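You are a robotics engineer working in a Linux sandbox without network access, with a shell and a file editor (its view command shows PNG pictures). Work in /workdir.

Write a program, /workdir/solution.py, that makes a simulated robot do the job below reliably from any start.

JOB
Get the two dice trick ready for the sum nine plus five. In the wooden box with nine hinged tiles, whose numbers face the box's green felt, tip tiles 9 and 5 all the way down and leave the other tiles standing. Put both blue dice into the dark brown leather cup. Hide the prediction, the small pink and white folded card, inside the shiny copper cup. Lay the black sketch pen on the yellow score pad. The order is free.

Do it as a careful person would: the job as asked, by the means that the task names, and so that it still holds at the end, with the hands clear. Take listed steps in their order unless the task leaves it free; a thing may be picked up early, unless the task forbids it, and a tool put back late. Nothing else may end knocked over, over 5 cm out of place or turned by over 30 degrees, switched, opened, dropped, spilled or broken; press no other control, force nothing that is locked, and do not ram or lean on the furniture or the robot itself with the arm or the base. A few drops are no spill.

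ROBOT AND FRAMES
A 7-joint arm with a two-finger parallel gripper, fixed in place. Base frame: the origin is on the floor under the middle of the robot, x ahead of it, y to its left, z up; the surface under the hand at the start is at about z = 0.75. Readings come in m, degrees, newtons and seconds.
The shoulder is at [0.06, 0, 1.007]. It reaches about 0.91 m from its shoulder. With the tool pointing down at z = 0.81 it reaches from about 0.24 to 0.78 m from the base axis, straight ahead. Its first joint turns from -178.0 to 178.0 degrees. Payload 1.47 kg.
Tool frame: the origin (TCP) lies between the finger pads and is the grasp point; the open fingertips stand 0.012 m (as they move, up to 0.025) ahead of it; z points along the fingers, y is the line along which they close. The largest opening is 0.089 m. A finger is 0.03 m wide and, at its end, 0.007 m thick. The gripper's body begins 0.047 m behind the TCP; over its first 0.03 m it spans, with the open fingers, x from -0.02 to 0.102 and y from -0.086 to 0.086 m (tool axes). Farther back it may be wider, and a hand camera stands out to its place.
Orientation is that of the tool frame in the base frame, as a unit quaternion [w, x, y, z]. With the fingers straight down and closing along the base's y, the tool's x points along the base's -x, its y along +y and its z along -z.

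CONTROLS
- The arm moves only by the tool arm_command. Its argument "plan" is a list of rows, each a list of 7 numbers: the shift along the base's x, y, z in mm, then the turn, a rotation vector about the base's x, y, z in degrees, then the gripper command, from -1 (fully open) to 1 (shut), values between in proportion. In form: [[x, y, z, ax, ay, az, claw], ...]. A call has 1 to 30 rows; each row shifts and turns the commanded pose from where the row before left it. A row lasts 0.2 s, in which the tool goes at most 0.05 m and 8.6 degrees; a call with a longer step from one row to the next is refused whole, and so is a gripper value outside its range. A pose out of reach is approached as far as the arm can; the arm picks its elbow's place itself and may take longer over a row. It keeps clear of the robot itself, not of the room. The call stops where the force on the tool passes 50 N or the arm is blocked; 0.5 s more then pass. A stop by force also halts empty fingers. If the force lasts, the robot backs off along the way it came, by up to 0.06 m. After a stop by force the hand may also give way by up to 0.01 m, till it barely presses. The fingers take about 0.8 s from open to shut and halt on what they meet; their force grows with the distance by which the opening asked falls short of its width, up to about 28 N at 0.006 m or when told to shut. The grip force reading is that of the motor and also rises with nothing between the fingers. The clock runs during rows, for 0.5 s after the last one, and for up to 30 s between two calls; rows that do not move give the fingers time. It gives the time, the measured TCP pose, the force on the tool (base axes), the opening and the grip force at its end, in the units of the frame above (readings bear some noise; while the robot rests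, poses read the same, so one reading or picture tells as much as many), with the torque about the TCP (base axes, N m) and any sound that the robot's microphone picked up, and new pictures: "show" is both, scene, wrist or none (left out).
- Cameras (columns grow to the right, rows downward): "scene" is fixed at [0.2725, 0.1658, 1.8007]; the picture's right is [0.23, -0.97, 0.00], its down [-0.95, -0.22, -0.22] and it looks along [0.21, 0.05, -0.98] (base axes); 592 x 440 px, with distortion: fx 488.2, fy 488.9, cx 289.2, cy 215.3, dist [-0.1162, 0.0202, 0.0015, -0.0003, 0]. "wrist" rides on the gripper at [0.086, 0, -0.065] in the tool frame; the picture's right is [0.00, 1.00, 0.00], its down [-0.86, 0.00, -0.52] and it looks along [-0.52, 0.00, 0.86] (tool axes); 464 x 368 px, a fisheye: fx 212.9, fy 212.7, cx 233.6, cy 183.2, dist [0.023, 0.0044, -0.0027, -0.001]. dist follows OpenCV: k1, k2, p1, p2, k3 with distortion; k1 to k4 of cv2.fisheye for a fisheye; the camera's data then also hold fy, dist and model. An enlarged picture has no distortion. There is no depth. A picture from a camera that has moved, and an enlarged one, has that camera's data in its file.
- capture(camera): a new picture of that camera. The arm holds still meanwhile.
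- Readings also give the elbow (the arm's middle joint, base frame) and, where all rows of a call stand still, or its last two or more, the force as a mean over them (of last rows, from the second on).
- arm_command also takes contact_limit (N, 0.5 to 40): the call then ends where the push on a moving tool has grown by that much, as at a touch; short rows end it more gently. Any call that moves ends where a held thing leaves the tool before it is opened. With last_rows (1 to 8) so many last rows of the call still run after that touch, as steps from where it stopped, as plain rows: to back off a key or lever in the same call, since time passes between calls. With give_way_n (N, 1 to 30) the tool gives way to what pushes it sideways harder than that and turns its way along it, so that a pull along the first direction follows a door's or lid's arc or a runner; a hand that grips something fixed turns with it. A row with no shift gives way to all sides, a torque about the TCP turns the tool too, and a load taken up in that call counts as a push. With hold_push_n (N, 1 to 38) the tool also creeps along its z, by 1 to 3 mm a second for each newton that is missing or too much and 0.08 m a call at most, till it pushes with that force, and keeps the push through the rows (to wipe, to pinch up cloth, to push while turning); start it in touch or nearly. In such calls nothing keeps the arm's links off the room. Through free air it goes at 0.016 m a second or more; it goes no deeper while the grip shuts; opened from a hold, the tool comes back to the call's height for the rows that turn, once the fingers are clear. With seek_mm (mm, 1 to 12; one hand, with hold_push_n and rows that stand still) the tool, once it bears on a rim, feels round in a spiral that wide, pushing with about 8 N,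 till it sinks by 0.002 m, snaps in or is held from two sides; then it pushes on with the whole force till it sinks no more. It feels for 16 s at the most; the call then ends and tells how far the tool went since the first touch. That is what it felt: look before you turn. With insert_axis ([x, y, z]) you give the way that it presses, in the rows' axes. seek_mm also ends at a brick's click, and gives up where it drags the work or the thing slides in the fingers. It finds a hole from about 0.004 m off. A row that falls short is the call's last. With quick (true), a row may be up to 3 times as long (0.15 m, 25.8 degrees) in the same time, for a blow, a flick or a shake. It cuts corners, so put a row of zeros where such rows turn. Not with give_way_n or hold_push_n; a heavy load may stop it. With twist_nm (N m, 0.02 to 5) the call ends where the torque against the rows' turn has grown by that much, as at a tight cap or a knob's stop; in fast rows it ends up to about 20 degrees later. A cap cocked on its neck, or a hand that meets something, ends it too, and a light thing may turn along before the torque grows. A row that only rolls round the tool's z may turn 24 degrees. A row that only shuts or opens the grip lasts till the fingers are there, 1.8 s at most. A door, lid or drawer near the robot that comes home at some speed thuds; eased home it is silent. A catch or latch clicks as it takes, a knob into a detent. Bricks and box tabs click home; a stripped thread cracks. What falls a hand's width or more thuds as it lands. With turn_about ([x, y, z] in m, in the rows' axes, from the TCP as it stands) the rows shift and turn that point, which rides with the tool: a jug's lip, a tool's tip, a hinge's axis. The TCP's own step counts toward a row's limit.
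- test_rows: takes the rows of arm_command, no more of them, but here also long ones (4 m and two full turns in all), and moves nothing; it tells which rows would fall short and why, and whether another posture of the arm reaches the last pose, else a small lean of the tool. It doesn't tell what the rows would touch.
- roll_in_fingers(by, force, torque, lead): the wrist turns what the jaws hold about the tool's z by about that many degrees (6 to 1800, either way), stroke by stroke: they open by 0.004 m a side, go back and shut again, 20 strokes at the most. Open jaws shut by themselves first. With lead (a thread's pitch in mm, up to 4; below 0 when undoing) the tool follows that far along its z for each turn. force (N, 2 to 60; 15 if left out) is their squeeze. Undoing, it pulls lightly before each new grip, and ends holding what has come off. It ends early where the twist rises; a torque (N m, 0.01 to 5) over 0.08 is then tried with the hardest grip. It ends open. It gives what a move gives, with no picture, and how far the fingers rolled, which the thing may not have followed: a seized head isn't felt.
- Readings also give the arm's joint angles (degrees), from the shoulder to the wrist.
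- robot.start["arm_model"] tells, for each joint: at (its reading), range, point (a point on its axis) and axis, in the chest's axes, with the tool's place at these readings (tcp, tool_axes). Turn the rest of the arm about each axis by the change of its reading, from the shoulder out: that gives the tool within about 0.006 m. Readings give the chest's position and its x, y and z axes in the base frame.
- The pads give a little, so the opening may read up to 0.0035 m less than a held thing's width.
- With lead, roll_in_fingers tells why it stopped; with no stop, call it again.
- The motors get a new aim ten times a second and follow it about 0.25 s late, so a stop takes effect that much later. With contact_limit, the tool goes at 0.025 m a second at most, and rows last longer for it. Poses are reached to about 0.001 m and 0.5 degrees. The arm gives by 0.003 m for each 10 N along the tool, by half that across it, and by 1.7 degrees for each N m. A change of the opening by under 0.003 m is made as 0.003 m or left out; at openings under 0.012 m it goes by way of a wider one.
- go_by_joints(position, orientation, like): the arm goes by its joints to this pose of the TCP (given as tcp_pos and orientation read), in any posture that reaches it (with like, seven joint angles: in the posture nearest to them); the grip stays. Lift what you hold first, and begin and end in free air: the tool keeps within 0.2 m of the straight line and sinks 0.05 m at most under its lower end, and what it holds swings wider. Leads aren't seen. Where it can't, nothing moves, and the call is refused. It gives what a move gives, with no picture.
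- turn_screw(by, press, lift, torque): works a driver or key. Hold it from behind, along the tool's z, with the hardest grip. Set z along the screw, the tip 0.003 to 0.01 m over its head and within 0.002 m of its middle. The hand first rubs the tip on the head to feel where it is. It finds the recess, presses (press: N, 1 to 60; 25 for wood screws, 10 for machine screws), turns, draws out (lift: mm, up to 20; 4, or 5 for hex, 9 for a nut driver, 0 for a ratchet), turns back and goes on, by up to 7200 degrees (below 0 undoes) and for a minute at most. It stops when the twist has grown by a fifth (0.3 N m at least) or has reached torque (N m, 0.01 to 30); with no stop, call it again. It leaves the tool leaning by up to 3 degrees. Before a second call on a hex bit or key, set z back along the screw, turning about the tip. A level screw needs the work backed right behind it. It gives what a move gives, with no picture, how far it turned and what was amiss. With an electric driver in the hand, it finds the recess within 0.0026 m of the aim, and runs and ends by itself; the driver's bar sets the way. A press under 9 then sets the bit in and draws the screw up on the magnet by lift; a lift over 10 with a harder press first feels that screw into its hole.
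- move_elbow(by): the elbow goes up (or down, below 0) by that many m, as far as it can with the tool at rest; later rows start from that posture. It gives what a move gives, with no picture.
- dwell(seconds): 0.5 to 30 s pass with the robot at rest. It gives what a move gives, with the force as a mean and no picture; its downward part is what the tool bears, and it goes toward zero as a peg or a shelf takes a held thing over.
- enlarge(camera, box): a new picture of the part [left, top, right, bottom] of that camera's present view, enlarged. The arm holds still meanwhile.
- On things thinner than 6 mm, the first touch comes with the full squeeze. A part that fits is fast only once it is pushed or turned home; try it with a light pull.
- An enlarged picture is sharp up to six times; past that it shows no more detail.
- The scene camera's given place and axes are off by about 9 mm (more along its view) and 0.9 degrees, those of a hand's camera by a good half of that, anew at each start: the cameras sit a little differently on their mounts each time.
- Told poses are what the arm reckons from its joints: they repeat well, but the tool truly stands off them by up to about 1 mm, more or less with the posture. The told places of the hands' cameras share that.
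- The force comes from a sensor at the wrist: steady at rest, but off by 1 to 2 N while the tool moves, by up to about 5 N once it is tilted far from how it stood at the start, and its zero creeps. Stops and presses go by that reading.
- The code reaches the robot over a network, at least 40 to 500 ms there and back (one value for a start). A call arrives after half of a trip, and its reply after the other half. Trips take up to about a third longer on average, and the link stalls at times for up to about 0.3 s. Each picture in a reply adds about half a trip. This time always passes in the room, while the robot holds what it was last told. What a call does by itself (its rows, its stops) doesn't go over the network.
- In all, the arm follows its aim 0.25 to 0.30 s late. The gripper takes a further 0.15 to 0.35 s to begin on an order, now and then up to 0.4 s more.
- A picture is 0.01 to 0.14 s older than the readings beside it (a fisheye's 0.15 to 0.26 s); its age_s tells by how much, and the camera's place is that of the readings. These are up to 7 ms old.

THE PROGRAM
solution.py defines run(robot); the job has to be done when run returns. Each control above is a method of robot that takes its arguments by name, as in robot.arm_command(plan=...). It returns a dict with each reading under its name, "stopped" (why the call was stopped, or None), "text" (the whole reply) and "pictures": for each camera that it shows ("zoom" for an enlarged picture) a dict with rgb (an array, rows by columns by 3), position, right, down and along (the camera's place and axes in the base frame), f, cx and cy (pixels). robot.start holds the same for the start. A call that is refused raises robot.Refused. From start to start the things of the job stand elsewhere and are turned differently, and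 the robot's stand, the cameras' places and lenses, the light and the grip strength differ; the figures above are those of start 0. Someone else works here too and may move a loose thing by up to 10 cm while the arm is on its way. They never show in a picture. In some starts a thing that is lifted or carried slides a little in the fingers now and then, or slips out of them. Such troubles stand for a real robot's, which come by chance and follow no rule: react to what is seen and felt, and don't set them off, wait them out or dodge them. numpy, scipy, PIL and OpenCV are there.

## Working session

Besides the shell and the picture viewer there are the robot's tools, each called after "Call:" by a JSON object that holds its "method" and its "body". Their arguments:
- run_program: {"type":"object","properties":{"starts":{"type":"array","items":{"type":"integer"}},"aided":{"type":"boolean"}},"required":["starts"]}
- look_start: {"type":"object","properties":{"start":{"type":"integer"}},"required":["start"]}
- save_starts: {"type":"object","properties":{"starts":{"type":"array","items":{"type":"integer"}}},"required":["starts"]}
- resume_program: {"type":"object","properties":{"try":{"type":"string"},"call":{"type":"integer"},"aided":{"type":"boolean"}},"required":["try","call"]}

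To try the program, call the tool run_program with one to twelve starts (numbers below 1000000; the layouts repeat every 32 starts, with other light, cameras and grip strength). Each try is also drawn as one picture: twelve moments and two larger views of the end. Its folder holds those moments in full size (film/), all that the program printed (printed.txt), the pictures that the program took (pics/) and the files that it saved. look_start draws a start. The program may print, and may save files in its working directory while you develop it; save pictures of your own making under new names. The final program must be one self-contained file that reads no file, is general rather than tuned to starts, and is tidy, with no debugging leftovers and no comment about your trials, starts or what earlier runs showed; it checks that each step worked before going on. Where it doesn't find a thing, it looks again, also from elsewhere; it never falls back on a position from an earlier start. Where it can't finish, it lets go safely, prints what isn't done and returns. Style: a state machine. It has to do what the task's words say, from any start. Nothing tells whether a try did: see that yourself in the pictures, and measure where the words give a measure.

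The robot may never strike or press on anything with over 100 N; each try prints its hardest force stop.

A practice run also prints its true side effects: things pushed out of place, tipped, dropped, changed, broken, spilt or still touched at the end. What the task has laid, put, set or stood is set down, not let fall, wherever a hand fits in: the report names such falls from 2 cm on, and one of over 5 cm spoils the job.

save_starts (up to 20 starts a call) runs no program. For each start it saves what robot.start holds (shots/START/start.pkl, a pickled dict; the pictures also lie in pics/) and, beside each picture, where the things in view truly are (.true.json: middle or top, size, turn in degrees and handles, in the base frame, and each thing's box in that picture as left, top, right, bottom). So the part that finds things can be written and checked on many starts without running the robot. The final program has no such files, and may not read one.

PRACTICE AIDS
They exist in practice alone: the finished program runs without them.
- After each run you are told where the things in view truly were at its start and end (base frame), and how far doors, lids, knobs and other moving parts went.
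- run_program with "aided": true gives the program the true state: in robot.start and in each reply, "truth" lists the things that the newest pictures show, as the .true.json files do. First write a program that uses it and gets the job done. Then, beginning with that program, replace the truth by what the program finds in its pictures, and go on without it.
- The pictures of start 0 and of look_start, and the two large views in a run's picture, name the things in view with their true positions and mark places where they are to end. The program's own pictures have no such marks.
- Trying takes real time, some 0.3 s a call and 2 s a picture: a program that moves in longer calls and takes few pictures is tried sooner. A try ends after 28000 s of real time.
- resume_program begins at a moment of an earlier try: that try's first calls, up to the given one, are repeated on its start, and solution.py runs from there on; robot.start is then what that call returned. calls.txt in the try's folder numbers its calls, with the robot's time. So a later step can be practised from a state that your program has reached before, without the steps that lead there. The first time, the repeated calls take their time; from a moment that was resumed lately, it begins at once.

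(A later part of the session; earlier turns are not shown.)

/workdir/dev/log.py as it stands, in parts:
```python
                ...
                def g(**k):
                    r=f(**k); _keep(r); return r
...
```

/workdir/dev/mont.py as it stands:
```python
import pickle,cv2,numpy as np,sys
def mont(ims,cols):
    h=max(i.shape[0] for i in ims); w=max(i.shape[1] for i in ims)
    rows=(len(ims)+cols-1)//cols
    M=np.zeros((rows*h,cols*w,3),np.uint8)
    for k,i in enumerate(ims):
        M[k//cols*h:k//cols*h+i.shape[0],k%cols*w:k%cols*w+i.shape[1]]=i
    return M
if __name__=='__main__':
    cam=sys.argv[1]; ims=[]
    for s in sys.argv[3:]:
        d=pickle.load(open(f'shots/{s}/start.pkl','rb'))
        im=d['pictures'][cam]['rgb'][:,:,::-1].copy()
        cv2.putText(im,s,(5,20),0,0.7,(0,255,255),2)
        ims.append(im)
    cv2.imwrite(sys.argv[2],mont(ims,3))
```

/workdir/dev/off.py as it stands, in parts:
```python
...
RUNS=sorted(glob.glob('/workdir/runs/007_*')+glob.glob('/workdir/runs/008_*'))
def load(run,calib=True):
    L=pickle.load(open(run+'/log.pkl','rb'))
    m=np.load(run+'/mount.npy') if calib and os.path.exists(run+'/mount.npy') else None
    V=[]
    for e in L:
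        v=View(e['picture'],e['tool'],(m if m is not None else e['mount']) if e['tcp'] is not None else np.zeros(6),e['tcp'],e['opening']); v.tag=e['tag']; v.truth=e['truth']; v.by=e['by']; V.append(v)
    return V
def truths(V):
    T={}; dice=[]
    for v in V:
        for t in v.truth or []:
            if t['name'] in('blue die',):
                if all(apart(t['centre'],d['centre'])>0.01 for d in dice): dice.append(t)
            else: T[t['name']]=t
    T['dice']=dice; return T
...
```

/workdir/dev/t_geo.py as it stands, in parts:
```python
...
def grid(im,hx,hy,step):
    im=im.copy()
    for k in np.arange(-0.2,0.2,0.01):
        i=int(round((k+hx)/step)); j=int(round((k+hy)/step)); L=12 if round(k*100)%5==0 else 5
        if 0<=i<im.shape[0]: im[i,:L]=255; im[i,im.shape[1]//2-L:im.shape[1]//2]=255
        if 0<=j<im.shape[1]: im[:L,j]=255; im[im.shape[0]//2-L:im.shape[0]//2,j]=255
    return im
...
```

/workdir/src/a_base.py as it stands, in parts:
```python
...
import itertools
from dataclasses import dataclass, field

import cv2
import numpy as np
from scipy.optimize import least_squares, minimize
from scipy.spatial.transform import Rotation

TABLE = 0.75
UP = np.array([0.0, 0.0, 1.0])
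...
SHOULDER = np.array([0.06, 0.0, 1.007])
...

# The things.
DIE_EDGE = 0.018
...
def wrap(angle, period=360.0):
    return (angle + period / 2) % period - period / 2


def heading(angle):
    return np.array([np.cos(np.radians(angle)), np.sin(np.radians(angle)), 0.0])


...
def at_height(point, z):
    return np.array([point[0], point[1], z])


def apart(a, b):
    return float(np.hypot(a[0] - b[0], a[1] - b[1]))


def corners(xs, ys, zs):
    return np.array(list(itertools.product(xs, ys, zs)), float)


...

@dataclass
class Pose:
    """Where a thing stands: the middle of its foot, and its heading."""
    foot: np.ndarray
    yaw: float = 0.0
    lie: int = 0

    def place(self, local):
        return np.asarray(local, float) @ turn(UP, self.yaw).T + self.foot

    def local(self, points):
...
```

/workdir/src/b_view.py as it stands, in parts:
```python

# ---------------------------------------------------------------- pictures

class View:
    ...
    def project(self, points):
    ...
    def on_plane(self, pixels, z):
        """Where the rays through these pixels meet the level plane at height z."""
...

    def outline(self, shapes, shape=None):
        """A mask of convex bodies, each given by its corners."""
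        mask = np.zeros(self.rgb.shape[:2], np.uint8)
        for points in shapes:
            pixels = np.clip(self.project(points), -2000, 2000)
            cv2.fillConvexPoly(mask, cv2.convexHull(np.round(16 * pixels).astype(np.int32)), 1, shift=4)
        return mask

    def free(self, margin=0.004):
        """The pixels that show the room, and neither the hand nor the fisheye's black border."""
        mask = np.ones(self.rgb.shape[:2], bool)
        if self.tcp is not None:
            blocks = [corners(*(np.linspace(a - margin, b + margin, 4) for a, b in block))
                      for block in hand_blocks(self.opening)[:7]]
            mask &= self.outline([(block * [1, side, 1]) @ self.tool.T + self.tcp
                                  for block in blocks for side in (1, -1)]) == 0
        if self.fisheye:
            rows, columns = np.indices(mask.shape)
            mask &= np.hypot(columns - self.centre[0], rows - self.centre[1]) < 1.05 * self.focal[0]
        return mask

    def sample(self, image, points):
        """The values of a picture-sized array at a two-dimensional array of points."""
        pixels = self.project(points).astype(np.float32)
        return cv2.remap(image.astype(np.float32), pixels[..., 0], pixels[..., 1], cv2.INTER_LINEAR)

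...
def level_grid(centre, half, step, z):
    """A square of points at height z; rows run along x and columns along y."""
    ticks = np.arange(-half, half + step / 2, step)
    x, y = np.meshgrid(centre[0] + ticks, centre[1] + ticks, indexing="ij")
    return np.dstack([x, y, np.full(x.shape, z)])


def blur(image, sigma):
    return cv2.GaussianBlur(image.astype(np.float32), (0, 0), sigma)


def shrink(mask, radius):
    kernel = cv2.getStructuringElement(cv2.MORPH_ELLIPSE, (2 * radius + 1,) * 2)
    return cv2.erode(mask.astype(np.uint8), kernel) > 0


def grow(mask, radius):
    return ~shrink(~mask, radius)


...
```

View /workdir/tmp/a.png

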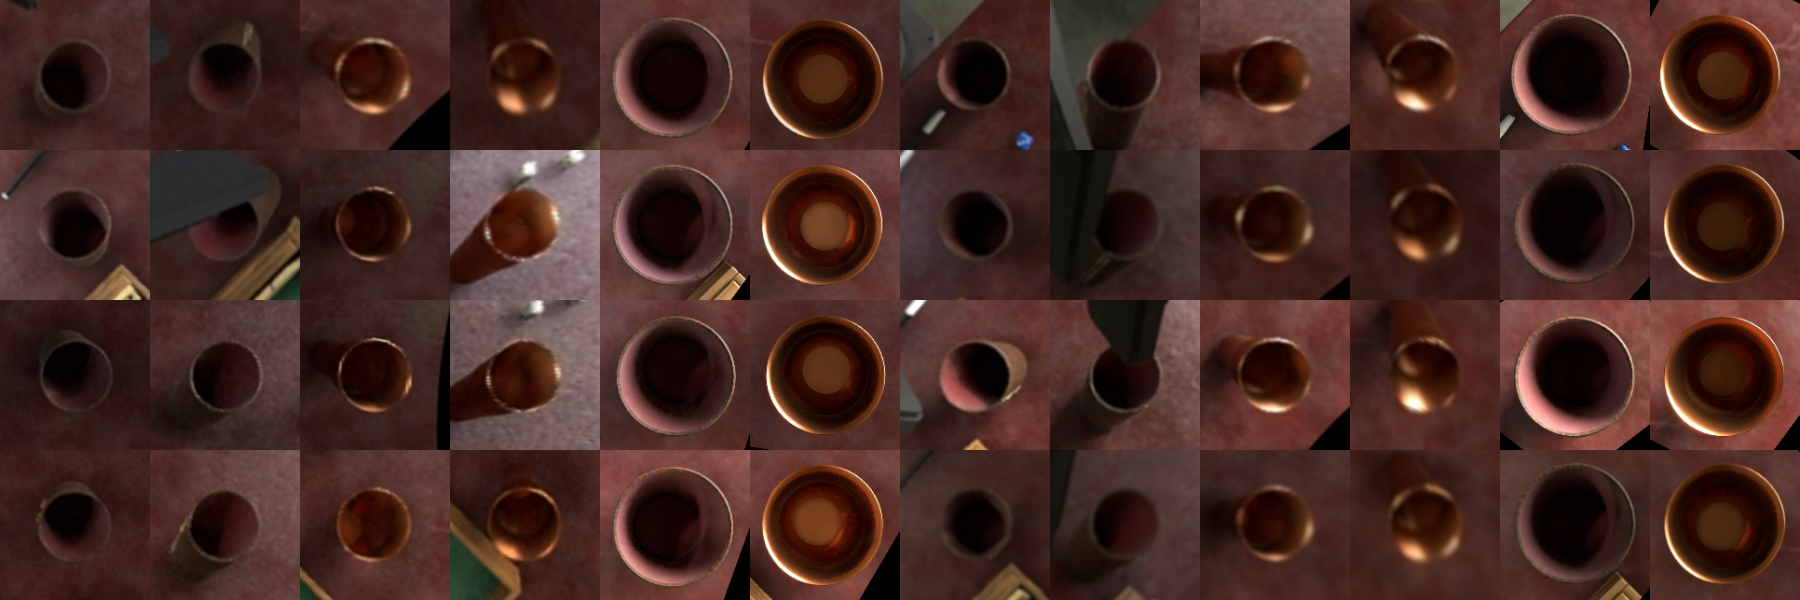

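View /workdir/tmp/b.png

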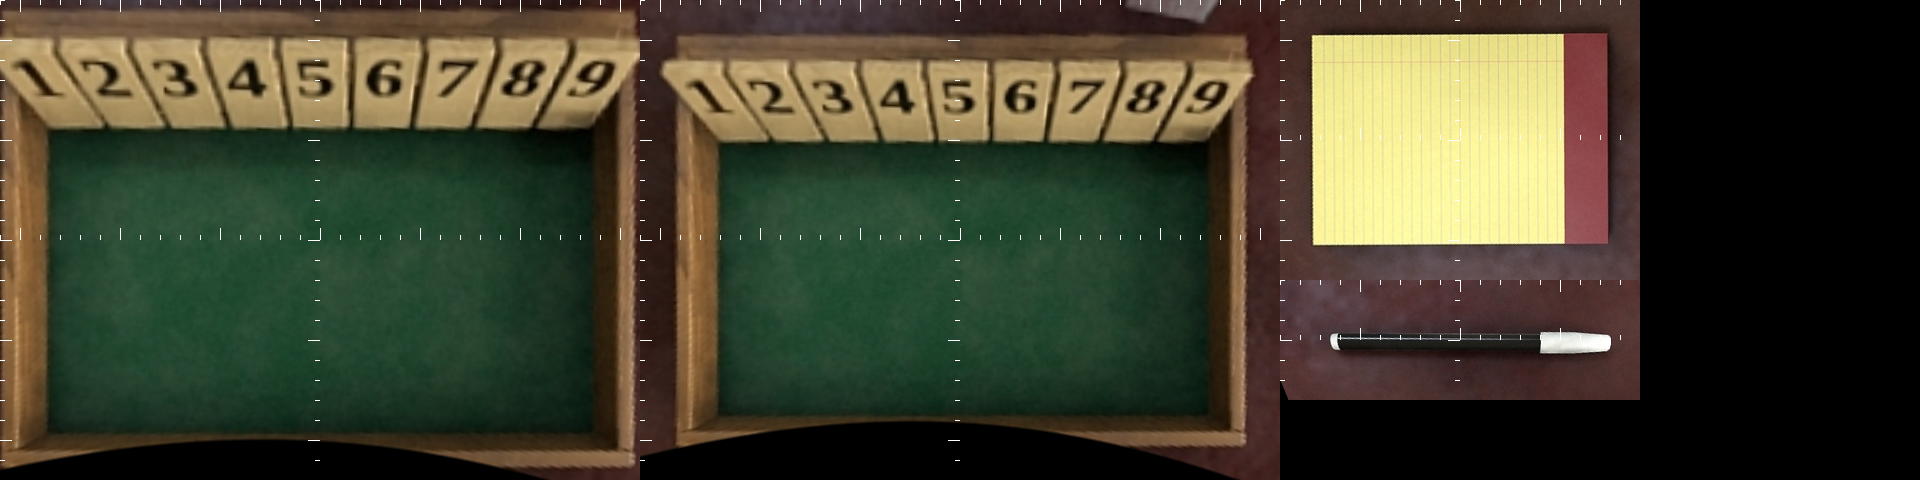

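```bash
cd /workdir; python3 - <<'E'
s=open('src/a_base.py').read()
a=s.index('# The things.'); b=s.index('# ------')
s=s[:a]+'''# The things. Heights count from the table; the box's x points from the tiles to the felt.
DIE_EDGE = 0.018
PEN_HALF, PEN_RADIUS, PEN_CAP = 0.070, 0.0045, 0.035
PAD_HALF, PAD_HEIGHT, PAD_BINDING = (0.074, 0.0525), 0.008, 0.022
CARD_HALF, CARD_FOLDS = (0.022, 0.0145), (62.0, 52.0, 72.0)
CUP_RADIUS = 0.0385
CUP_HEIGHT = {"leather cup": 0.088, "copper cup": 0.081}
BOX_HALF, BOX_HEIGHT, BOX_WALL = (0.105, 0.145), 0.036, 0.008
FELT_HEIGHT, FELT_BACK = 0.007, -0.0555
TILE_PITCH, TILE_LENGTH, TILE_HINGE = 0.0295, 0.048, np.array([-0.060, 0.0, 0.019])
TILE_UP, TILE_DOWN = -20.0, 98.0
WANTED_TILES = (9, 5)


'''+s[b:]
s=s.replace('from dataclasses import dataclass, field\n','from dataclasses import dataclass, replace\nfrom functools import cached_property\n').replace('import least_squares, minimize','import least_squares\nfrom scipy.spatial import ConvexHull')
s=s.replace('''@dataclass
class Pose:
    """Where a thing stands: the middle of its foot, and its heading."""
    foot: np.ndarray
    yaw: float = 0.0
    lie: int = 0
''','''@dataclass
class Pose:
    """Where a thing stands: the middle of its foot, its heading, and the side it lies on."""
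    foot: np.ndarray
    yaw: float = 0.0
    lie: int = 0

    def nudged(self, step):
        return replace(self, foot=self.place([step[0], step[1], 0.0]), yaw=self.yaw + step[2])
''')
open('src/a_base.py','w').write(s)
s=open('src/b_view.py').read()
s=s.replace('def outline(self, shapes, shape=None):','def outline(self, shapes):')
s=s.replace('''    def free(self, margin=0.004):
''','''    @cached_property
    def colours(self):
        return Colours(self.rgb)

    @cached_property
    def free(self):
''').replace('a - margin, b + margin','a - 0.004, b + 0.004').replace('.free()','.free')
open('src/b_view.py','w').write(s)
E
cat > src/b2_sight.py <<'E'

# ---------------------------------------------------------------- finding things

def ramp(value, low, high):
    return np.clip((value - low) / (high - low), 0, 1)


class Colours:
    """How much each pixel looks like each material, from 0 to 1."""

    def __init__(self, rgb):
        self.tone = np.log(blur(rgb, 0.7) + 4)
        red, green, blue = np.moveaxis(self.tone, 2, 0)
        warm, cool = red - green, blue - green
        reddish = (warm > 0.17) & (cool > -0.25)
        level = np.median(green[reddish] if reddish.mean() > 0.02 else green)
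        self.light, self.glow = green - level, red - level
        self.blue = ramp(cool - warm, 0.2, 0.45) * ramp(cool, 0.1, 0.25)
        self.felt = ramp(-warm, 0.1, 0.35) * ramp(-cool, 0.0, 0.15)
        self.yellow = ramp(-cool - 2 * np.abs(warm), 0.05, 0.2) * ramp(self.light, 0.6, 0.9)
        self.wood = ramp(-cool, 0.16, 0.26) * ramp(self.light - warm, -0.2, 0.0) * (1 - self.felt)
        self.copper = ramp(warm, 0.45, 0.7) * ramp(-cool, 0.25, 0.5)
        self.hollow = ramp(-self.glow, 0.1, 0.6) * ramp(warm, 0.15, 0.35) * ramp(cool, -0.35, -0.2)
        coloured = np.maximum.reduce([self.blue, self.felt, ramp(-cool, 0.2, 0.32)])
        grey = ramp(-warm, -0.16, -0.06) * ramp(-cool, -0.16, -0.08) * ramp(self.light, -0.3, 0.2)
        self.white = ramp(self.light - warm, 0.4, 0.8) * (1 - coloured)
        self.pale = np.maximum(grey, ramp(self.light - warm, 0.25, 0.55)) * (1 - coloured)
        self.table = ramp(warm, 0.1, 0.2) * ramp(cool + 0.5 * warm, -0.15, -0.05) * (1 - self.pale)


@dataclass
class Blob:
    """A patch of one material, measured by the smallest rectangle round it."""
    pose: Pose
    length: float
    width: float
    area: float


class Plan:
    """Maps of materials on a level grid, blended from the views that see each point best."""

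    def __init__(self, views, centre, half, height, step=0.002, slant=55.0):
        self.views, self.step = views, step
        self.grid = level_grid(centre, half, step, TABLE + height)
        self.pixels, self.trust = [], []
        for view in views:
            steep = (view.position[2] - TABLE - height) / np.linalg.norm(self.grid - view.position, axis=2)
            pixels = view.project(self.grid).astype(np.float32)
            free = cv2.remap(view.free.astype(np.float32), pixels, None, cv2.INTER_LINEAR) > 0.99
            self.pixels.append(pixels)
            self.trust.append((free * (steep > np.cos(np.radians(slant))) * steep ** 10).astype(np.float32))
        self.weight = sum(self.trust)
        self.seen = self.weight > 0

    def map(self, material):
        total = sum(trust * cv2.remap(getattr(view.colours, material), pixels, None, cv2.INTER_LINEAR)
                    for view, pixels, trust in zip(self.views, self.pixels, self.trust))
        return total / (self.weight + 1e-9)

    def cells(self, points):
        """Columns and rows of points."""
        return ((np.asarray(points) - self.grid[0, 0])[..., 1::-1] / self.step).astype(np.float32)

    def points(self, contour):
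        contour = contour.reshape(-1, 2)
        return self.grid[contour[:, 1], contour[:, 0]]

    def inside(self, polygon):
        mask = np.zeros(self.seen.shape, np.uint8)
        return cv2.fillConvexPoly(mask, np.round(self.cells(polygon)).astype(np.int32), 1) > 0

    def blobs(self, mask, bridge=0.0, pare=0.0):
        """Patches of a mask, the largest first, after closing gaps and paring off thin parts."""
        bridge, pare = round(bridge / self.step), round(pare / self.step)
        mask = grow(shrink(shrink(grow(mask, bridge), bridge), pare), pare)
        found = []
        for contour in cv2.findContours(mask.astype(np.uint8), cv2.RETR_EXTERNAL, cv2.CHAIN_APPROX_SIMPLE)[0]:
            (x, y), (a, b), yaw = cv2.minAreaRect(self.points(contour)[:, :2].astype(np.float32))
            found.append(Blob(Pose(np.array([x, y, TABLE]), yaw if a > b else yaw + 90),
                              max(a, b) + self.step, min(a, b) + self.step, cv2.contourArea(contour) * self.step ** 2))
        return sorted(found, key=lambda blob: -blob.area)

    def mean(self, image, points):
        return float(cv2.remap(image, self.cells(points)[None], None, cv2.INTER_LINEAR).mean())


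def patch(xs, ys, z=0.0, step=0.002):
    """Points that fill a level rectangle."""
    return corners(*(np.linspace(a, b, int(np.ceil((b - a) / step)) + 1) for a, b in (xs, ys)), [z])


def climb(score, pose, shift, swing, rounds=4):
    """Improve a pose by ever smaller steps; gives the score and the pose."""
    best = score(pose)
    for _ in range(rounds):
        steps = [sign * step for step in np.diag([shift, shift, swing]) for sign in (1, -1)]
        for _ in range(12):
            value, trial = max(((score(p), p) for p in map(pose.nudged, steps)), key=lambda pair: pair[0])
            if value <= best:
                break
            best, pose = value, trial
        shift, swing = shift / 2, swing / 2
    return best, pose


def table_outline(plan):
    """The convex outline of the dark red table top."""
    mask = grow(shrink(plan.map("table") > 0.6, 3), 3)
    contours = cv2.findContours(mask.astype(np.uint8), cv2.RETR_EXTERNAL, cv2.CHAIN_APPROX_SIMPLE)[0]
    return plan.points(cv2.convexHull(max(contours, key=cv2.contourArea)))


def spot_dice(plan, table):
    return [blob.pose for blob in plan.blobs((plan.map("blue") > 0.4) & grow(plan.inside(table), 5), bridge=0.003)
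            if blob.width > 0.011 and blob.length < 0.05 and blob.area > 1.2e-4]


def pen_score(plan):
    """Rates a pen's pose by its white cap and its black barrel against what lies beside them."""
    white, glow = plan.map("white"), plan.map("glow")
    cap = patch((PEN_HALF - PEN_CAP + 0.002, PEN_HALF - 0.002), (-0.003, 0.003))
    barrel = patch((0.007 - PEN_HALF, PEN_HALF - PEN_CAP - 0.003), (-0.002, 0.002))
    beside = np.array([0.0, 0.011, 0.0])

    def score(pose):
        cap_contrast = plan.mean(white, pose.place(cap)) - plan.mean(white, pose.place([*(cap + beside), *(cap - beside)]))
        flanks = min(plan.mean(glow, pose.place(barrel + side * beside)) for side in (1, -1))
        barrel_contrast = flanks - plan.mean(glow, pose.place(barrel))
        return float(np.sqrt(max(cap_contrast, 0.0) * max(barrel_contrast, 0.0)))
    return score


def spot_pen(plan, table):
    score, found = pen_score(plan), []
    for blob in plan.blobs((plan.map("white") > 0.4) & grow(plan.inside(table), 5), pare=0.002):
        if 0.018 < blob.length < 0.065 and blob.width < 0.024:
            guesses = [Pose(blob.pose.foot - (PEN_HALF - PEN_CAP / 2) * heading(yaw), yaw) for yaw in range(0, 360, 4)]
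            found.append(climb(score, max(guesses, key=score), 0.002, 2.0))
    return [pose for value, pose in sorted(found, key=lambda pair: -pair[0]) if value > 0.25]


def spot_card(plan, table):
    mask = (plan.map("pale") > 0.5) & shrink(plan.inside(table), 2)
    white = plan.map("white")
    found = [blob for blob in plan.blobs(mask, bridge=0.002, pare=0.002)
             if 0.028 < blob.length < 0.075 and 0.017 < blob.width < 0.058 and blob.area > 4.5e-4]
    middle = patch((-0.01, 0.01), (-0.006, 0.006))
    return [blob.pose for blob in sorted(found, key=lambda blob: abs(np.log(blob.area / 1.4e-3))
                                         - plan.mean(white, blob.pose.place(middle)))]


def spot_pad(plan, table):
    """The pad's x points to its red binding."""
    found, glow = [], plan.map("glow")
    sheet = PAD_HALF[0] - PAD_BINDING / 2
    binding = patch((sheet + 0.006, sheet + PAD_BINDING - 0.006), (-0.04, 0.04))
    for blob in plan.blobs((plan.map("yellow") > 0.5) & plan.inside(table), bridge=0.008, pare=0.008):
        if 0.11 < blob.length < 0.145 and 0.09 < blob.width < 0.122:
            ends = [replace(blob.pose, yaw=blob.pose.yaw + flip) for flip in (0, 180)]
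            end = max(ends, key=lambda pose: plan.mean(glow - plan.map("table") * 0 - 0.5 * plan.map("light"), pose.place(binding)))
            found.append(end.nudged([PAD_BINDING / 2, 0, 0]))
    return found


def spot_box(plan, table):
    """The box is the long felt tray; the tiles stand on the side with the broad band of wood."""
    found, wood = [], plan.map("wood")
    front = BOX_HALF[0] - BOX_WALL
    band = patch((-BOX_HALF[0] + 0.01, FELT_BACK - 0.01), (-0.12, 0.12), step=0.005)
    for blob in plan.blobs((plan.map("felt") > 0.5) & plan.inside(table), bridge=0.02, pare=0.008):
        if 0.24 < blob.length < 0.3 and 0.105 < blob.width < 0.18:
            sides = [replace(blob.pose, yaw=blob.pose.yaw + side).nudged([-(front + FELT_BACK) / 2, 0, 0]) for side in (90, -90)]
            found.append(max(sides, key=lambda pose: plan.mean(wood, pose.place(band))))
    return found


def spot_cup(plan, table, name):
    """The copper cup shows by its colour, the leather cup by its dark red hollow."""
    copper = plan.map("copper")
    if name == "copper cup":
        mask, least = copper > 0.4, 1.5e-3
    else:
        mask, least = (plan.map("hollow") > 0.5) & (blur(copper, 0.015 / plan.step) < 0.2), 3e-4
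    return [blob.pose for blob in plan.blobs(mask & plan.inside(table), bridge=0.004, pare=0.004)
            if blob.area > least and blob.length < 0.17]


def fit_rim(view, near, height, reach=0.03):
    """The middle of a cup's rim, from the circle on which the edges run round; with its score."""
    step = 0.0005
    plan = Plan([view], near, CUP_RADIUS + reach + 0.003, height, step, slant=70)
    tone = cv2.remap(view.colours.tone, plan.pixels[0], None, cv2.INTER_LINEAR)
    dx, dy = (cv2.Sobel(blur(tone, 1.0), cv2.CV_32F, *order) / 8 for order in ((0, 1), (1, 0)))
    share = shrink(plan.seen, 3) / ((dx * dx + dy * dy).sum(axis=2) + 0.03 ** 2)
    fields = (dx * dx - dy * dy).sum(axis=2) * share, (2 * dx * dy).sum(axis=2) * share
    x, y, _ = np.moveaxis(level_grid([0, 0], CUP_RADIUS + 0.002, step, 0), 2, 0)
    ring = np.clip(1 - np.abs(np.hypot(x, y) - CUP_RADIUS + 0.0012) / 0.0025, 0, 1)
    twice = 2 * np.arctan2(y, x)
    score = sum(cv2.filter2D(field, -1, (ring * wave / ring.sum()).astype(np.float32), borderType=cv2.BORDER_CONSTANT)
                for field, wave in zip(fields, (np.cos(twice), np.sin(twice))))
    best = np.unravel_index(score.argmax(), score.shape)
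    return float(score[best]), Pose(at_height(plan.grid[best], TABLE))


def fit_box(view, guess):
    """Fit the three open edges of the felt; the score is their contrast."""
    plan = Plan([view], guess.foot, 0.22, FELT_HEIGHT, 0.001)
    felt = plan.map("felt")
    front, side = BOX_HALF[0] - BOX_WALL, BOX_HALF[1] - BOX_WALL

    def edges(near, far):
        flank = patch((0.0, front - 0.01), (side + near, side + far))
        return np.vstack([patch((front + near, front + far), (0.01 - side, side - 0.01)), flank, flank * [1, -1, 1]])

    pose = guess
    for width in (0.016, 0.004):
        within, without = edges(-width, 0.0), edges(0.0, width)
        value, pose = climb(lambda p: plan.mean(felt, p.place(within)) - plan.mean(felt, p.place(without)),
                            pose, width / 4, 1.0)
    return value, pose


def tile_point(number, angle, out):
    """A point of a tile's middle line in the box's frame; from the felt, the numbers rise to the right."""
    return TILE_HINGE + [out * np.sin(np.radians(angle)), (number - 5) * TILE_PITCH, out * np.cos(np.radians(angle))]


def tile_states(view, box):
    """A tile that is down hides the felt before its hinge for its whole length."""
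    def hidden(number, near, far):
        points = [tile_point(number, TILE_DOWN, out) + [0, across, 0.003]
                  for out in np.linspace(near, far, 4) for across in (-0.005, 0, 0.005)]
        return view.sample(view.colours.felt, box.place(points)[None]).mean() < 0.5

    return {number: "down" if hidden(number, TILE_LENGTH - 0.008, TILE_LENGTH - 0.003)
            else "leaning" if hidden(number, 0.014, 0.02) else "up" for number in range(1, 10)}


def silhouette_score(evidence, bodies):
    """Rates a pose by the share of its outline that the pictures bear out, less what is left over."""
    totals = [float(np.maximum(image, 0).sum()) for _, image in evidence]

    def score(pose):
        shapes = [pose.place(body) for body in bodies[pose.lie]]
        value = 0.0
        for (view, image), total in zip(evidence, totals):
            value += cv2.sumElems(cv2.multiply(image, view.outline(shapes), dtype=cv2.CV_32F))[0] / max(total, 1.0)
        return value / len(evidence)
    return score


def ball(view, point, radius):
    rows, columns = np.indices(view.rgb.shape[:2])
    middle = view.project(point)
    return np.hypot(columns - middle[0], rows - middle[1]) < view.focal[0] * radius / ((point - view.position) @ view.axes[:, 2])


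def die_bodies():
    half, worn = DIE_EDGE / 2, DIE_EDGE / 2 - 0.0015
    signs = corners((-1, 1), (-1, 1), (-1, 1))
    return [[np.vstack([signs * np.roll([half, worn, worn], k) for k in range(3)]) + half * UP]]


def fit_die(view, guess):
    blue = (view.colours.blue > 0.5).astype(np.uint8)
    cv2.drawContours(blue, cv2.findContours(blue, cv2.RETR_EXTERNAL, cv2.CHAIN_APPROX_SIMPLE)[0], -1, 1, cv2.FILLED)
    blue = np.maximum(blue, view.colours.white > 0.5) * ball(view, guess.foot + DIE_EDGE / 2 * UP, 0.021)
    score = silhouette_score([(view, (2.0 * blue - 1).astype(np.float32))], die_bodies())
    return max((climb(score, replace(guess, yaw=yaw), 0.002, 8.0) for yaw in (0, 30, 60)), key=lambda pair: pair[0])


def card_bodies():
    """For each side that the card can rest on, its flat half and its doubled half, hinge first."""
    half, width = CARD_HALF[0], 2 * CARD_HALF[1]
    hinge = np.array([[-half, 0, 0], [half, 0, 0]])
    flat = np.vstack([hinge, hinge + [0, width, 0]])
    doubled = np.vstack([hinge, [[x, width * np.cos(np.radians(fold)), width * np.sin(np.radians(fold))]
                                 for x, fold in zip((-half, half, half), CARD_FOLDS)]])
    middle = (flat.mean(axis=0) + doubled.mean(axis=0)) / 2
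    sides = [-UP]
    for normal in ConvexHull(np.vstack([flat, doubled])).equations[:, :3]:
        if all(normal @ side < 0.9 for side in sides):
            sides.append(normal)
    lies = []
    for side in sides:
        tumble = Rotation.align_vectors([-UP], [side])[0]
        halves = [tumble.apply(part - middle) for part in (flat, doubled)]
        lies.append([part - UP * np.vstack(halves)[:, 2].min() for part in halves])
    return lies


def fit_card(views, guess, table):
    evidence = []
    for view in views:
        rows, columns = np.indices(view.rgb.shape[:2])
        colours = view.colours
        pale = cv2.morphologyEx(colours.pale, cv2.MORPH_CLOSE, np.ones((5, 5), np.uint8))
        plan = Plan([view], guess.foot, 0.1, 0.0)
        cells = plan.cells(view.on_plane(np.dstack([columns, rows]), TABLE))
        over_table = cv2.remap(shrink(plan.inside(table), 3).astype(np.uint8), cells, None, cv2.INTER_NEAREST)
        backdrop = np.maximum.reduce([colours.table, colours.yellow, colours.felt]) * (1 - pale)
        near = ball(view, guess.foot + 0.01 * UP, 0.042)
        evidence.append((view, (pale * over_table * near - backdrop).astype(np.float32) * view.free))
    bodies = card_bodies()
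    score = silhouette_score(evidence, bodies)
    rough = [climb(score, Pose(guess.foot, yaw, lie), 0.004, 12.0, rounds=1)
             for lie in range(len(bodies)) for yaw in range(0, 360, 45)]
    fits = [climb(score, pose, 0.002, 6.0, rounds=3) for _, pose in sorted(rough, key=lambda pair: -pair[0])[:5]]
    return max(fits, key=lambda pair: pair[0])

E
cat > dev/t_det.py <<'E'
from off import *
def err(p,t,yaw=None,per=360):
    if p is None: return 'MISSING'
    return f"({1000*(p.foot[0]-t[0]):.1f},{1000*(p.foot[1]-t[1]):.1f}"+(f",{wrap(p.yaw-yaw,per):.1f}d)" if yaw is not None else ")")
def first(l): return l[0] if l else None
for r in RUNS:
    V=load(r); T=truths(V); vs=[v for v in V if v.tag in('survey','calib')]; t0=time.process_time()
    c=SHOULDER+0.5*heading(35)
    low=Plan(vs,c,0.7,0.008); high=Plan(vs,c,0.7,0.07); tab=table_outline(Plan(vs,c,0.7,0.0,0.004))
    dice=spot_dice(low,tab); pen=spot_pen(low,tab); card=spot_card(low,tab); pad=spot_pad(low,tab); box=spot_box(low,tab)
    le=spot_cup(high,tab,'leather cup'); co=spot_cup(high,tab,'copper cup')
    tp=T['black sketch pen']; tpen=np.array(tp['centre'])+0.0055*heading(140); tb=np.array(T['number five tile']['pivot'])+0.06*heading(45)
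    print(r[-7:],'n',[len(x) for x in(dice,pen,card,pad,box,le,co)],'t %.1f'%(time.process_time()-t0))
    print('  coarse dice',[err(d,min(T['dice'],key=lambda t:apart(t['centre'],d.foot))['centre']) for d in dice],'pen',err(first(pen),tpen,140),'card',err(first(card),T['folded card']['centre']),
      'pad',err(first(pad),T['score pad']['centre'],T['score pad']['yaw']+90),'box',err(first(box),tb,45),'le',err(first(le),T['dice cup']['centre']),'co',err(first(co),T['conjuring cup']['centre']))
    Z=lambda tag:[v for v in V if v.tag==tag and not v.fisheye]; W=lambda tag:[v for v in V if v.tag==tag and v.fisheye]
    o=[]
    for v,t in zip(Z('die'),T['dice']):
        s,p=fit_die(v,min(dice,key=lambda d:apart(d.foot,t['centre']))); o.append('die %.2f '%s+err(p,t['centre'],t['yaw'],90))
    for tag,n,g,h in(('leather','dice cup',le,0.088),('copper','conjuring cup',co,0.081)):
        s,p=fit_rim(Z(tag)[0],g[0].foot,h); o.append(tag+' %.2f '%s+err(p,T[n]['centre']))
    s,p=fit_box(W('box')[0],box[0]); o.append('box %.2f '%s+err(p,tb,45)+''.join(x[0] for x in tile_states(W('box')[0],p).values()))
    pl=Plan(Z('pen'),pen[0].foot,0.1,PEN_RADIUS,0.0005); s,p=climb(pen_score(pl),pen[0],0.002,2.0); o.append('pen %.2f '%s+err(p,tpen,140))
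    pl=Plan(W('pad'),pad[0].foot,0.2,PAD_HEIGHT,0.001); o.append('pad '+err(first(spot_pad(pl,tab)),T['score pad']['centre'],T['score pad']['yaw']+90))
    t0=time.process_time(); s,p=fit_card(Z('card'),card[0],tab); f=Pose(p.place(card_bodies()[p.lie][0].mean(0)),p.yaw)
    o.append('card %.2f lie %d '%(s,p.lie)+err(f,T['folded card']['centre'],T['folded card']['yaw'])+' t %.1f'%(time.process_time()-t0))
    print('  fine',' '.join(o))
E
cd dev; python3 t_det.py
```

```text
start47 n [2, 1, 2, 1, 2, 1, 1] t 1.3
  coarse dice ['(1.6,-1.2)', '(0.6,-2.2)'] pen (4.9,1.7,1.5d) card (4.1,4.3) pad (-0.1,1.0,0.2d) box (2.0,-0.8,0.0d) le (2.6,-8.2) co (2.3,-1.8)
  fine die 0.91 (0.9,-2.6,1.0d) die 0.89 (0.2,-2.6,-1.0d) leather 0.79 (2.1,-1.7) copper 0.92 (2.3,-0.8) box 0.53 (0.1,-3.7,-0.2d)uuuuuuuuu pen 0.99 (3.6,-0.4,0.8d) pad (0.7,-1.6,0.6d) card 0.96 lie 0 (1.6,-1.7,0.0d) t 5.0
start34 n [2, 1, 2, 1, 1, 2, 1] t 1.1
  coarse dice ['(-4.4,-3.2)', '(-1.6,-0.6)'] pen (-0.7,-2.1,-1.0d) card (1.2,-1.9) pad (-1.0,-0.6,0.3d) box (-2.5,0.7,0.0d) le (-137.8,202.5) co (-10.0,-12.7)
  fine die 0.92 (-0.9,-1.9,3.0d) die 0.92 (-2.2,-2.0,2.0d) leather 0.00 (-209.3,131.0) copper 0.89 (-0.0,-3.7) box 0.62 (-2.3,-2.8,0.0d)uuuuuuuuu pen 0.79 (0.3,-1.7,0.2d) pad (-0.7,-1.2,-0.2d) card 0.92 lie 0 (-0.8,-1.5,-1.0d) t 4.8
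start37 n [2, 1, 1, 1, 1, 2, 1] t 1.1
  coarse dice ['(-1.4,-1.2)', '(-0.4,-1.2)'] pen (2.2,-0.1,1.5d) card (1.7,-0.1) pad (-1.9,-0.7,-0.6d) box (-1.5,-0.3,0.0d) le (-0.4,-5.2) co (3.0,-0.1)
  fine die 0.93 (-0.5,-1.3,2.0d) die 0.91 (-0.6,-2.0,2.0d) leather 0.81 (1.1,-0.7) copper 0.90 (-0.5,-1.1) box 0.67 (-1.5,-2.3,0.0d)uuuuuuuuu pen 0.99 (1.8,-1.4,1.0d) pad (-1.4,-1.5,-0.4d) card 0.91 lie 0 (-1.1,-1.5,-1.5d) t 4.5
start40 n [2, 1, 2, 1, 2, 1, 1] t 1.1
  coarse dice ['(-2.1,0.9)', '(-1.4,0.8)'] pen (2.0,1.4,1.5d) card (-2.2,1.1) pad (-3.2,1.3,0.0d) box (-0.5,1.7,0.0d) le (-3.4,-3.2) co (0.6,-4.2)
  fine die 0.89 (-1.5,0.1,-4.0d) die 0.93 (-1.1,-0.2,-1.0d) leather 0.79 (-0.4,0.3) copper 0.92 (-1.4,-0.2) box 0.51 (-3.1,-0.2,-0.4d)uuuuuuuuu pen 1.09 (0.6,-0.4,1.0d) pad (-2.2,-0.1,-0.3d) card 0.93 lie 0 (-1.1,-0.0,-0.5d) t 4.6
start42 n [2, 1, 2, 1, 1, 1, 1] t 1.1
  coarse dice ['(-0.7,1.2)', '(-0.8,1.0)'] pen (2.5,1.5,0.8d) card (-1.5,-0.6) pad (-2.4,1.4,0.3d) box (-4.5,-1.3,-0.0d) le (-5.6,-7.2) co (2.6,-6.2)
  fine die 0.93 (0.3,0.6,1.0d) die 0.94 (0.2,0.3,0.0d) leather 0.82 (0.9,0.3) copper 0.91 (0.6,0.3) box 0.66 (-1.3,-0.7,-0.0d)uuuuuuuuu pen 0.89 (3.2,1.3,0.8d) pad (-0.5,0.8,0.2d) card 0.96 lie 0 (-0.0,-0.0,-1.0d) t 4.7
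start53 n [2, 1, 1, 1, 1, 3, 1] t 1.2
  coarse dice ['(1.6,0.8)', '(2.0,-0.4)'] pen (3.4,1.3,0.8d) card (0.3,-0.6) pad (0.6,1.7,0.3d) box (0.5,1.7,0.0d) le (-310.0,199.7) co (0.6,1.2)
  fine die 0.88 (1.6,-1.0,0.0d) die 0.88 (1.5,-0.5,0.0d) leather 0.00 (-381.5,128.2) copper 0.90 (0.1,0.2) box 0.43 (0.0,-1.6,0.0d)uuuuuuuuu pen 1.00 (1.9,-0.5,0.2d) pad (1.0,-0.4,0.1d) card 0.93 lie 0 (0.9,-1.2,-0.5d) t 4.9
start54 n [2, 1, 1, 1, 1, 1, 1] t 1.3
  coarse dice ['(-1.4,-2.2)', '(-0.4,-0.2)'] pen (3.1,0.0,1.8d) card (-0.4,-2.6) pad (0.7,-2.0,-0.3d) box (-0.5,0.7,0.0d) le (-7.2,-5.8) co (-2.4,1.8)
  fine die 0.87 (0.7,-1.2,-1.0d) die 0.93 (0.1,-1.5,1.0d) leather 0.79 (1.8,-0.8) copper 0.92 (-0.4,-0.7) box 0.57 (-5.0,-1.8,-1.6d)uuuuuuuuu pen 0.93 (2.2,-1.1,1.0d) pad (0.9,-2.6,-0.2d) card 0.93 lie 0 (0.2,-2.2,0.5d) t 4.5
start59 n [2, 1, 4, 1, 1, 1, 1] t 1.2
  coarse dice ['(-4.4,-1.2)', '(-3.4,0.8)'] pen (1.8,1.6,1.8d) card (-2.0,-0.3) pad (-3.7,-0.7,0.3d) box (-1.5,0.7,-0.0d) le (-4.2,-3.8) co (-2.4,-8.2)
  fine die 0.86 (-1.7,-0.2,-3.0d) die 0.83 (-2.2,-0.2,1.0d) leather 0.79 (-0.2,1.2) copper 0.92 (-1.4,0.8) box 0.65 (-3.5,-1.1,-0.0d)uuuuuuuuu pen 1.10 (1.6,0.1,0.8d) pad (-3.0,-1.5,0.3d) card 0.92 lie 0 (-2.2,-0.3,-0.5d) t 4.9
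```

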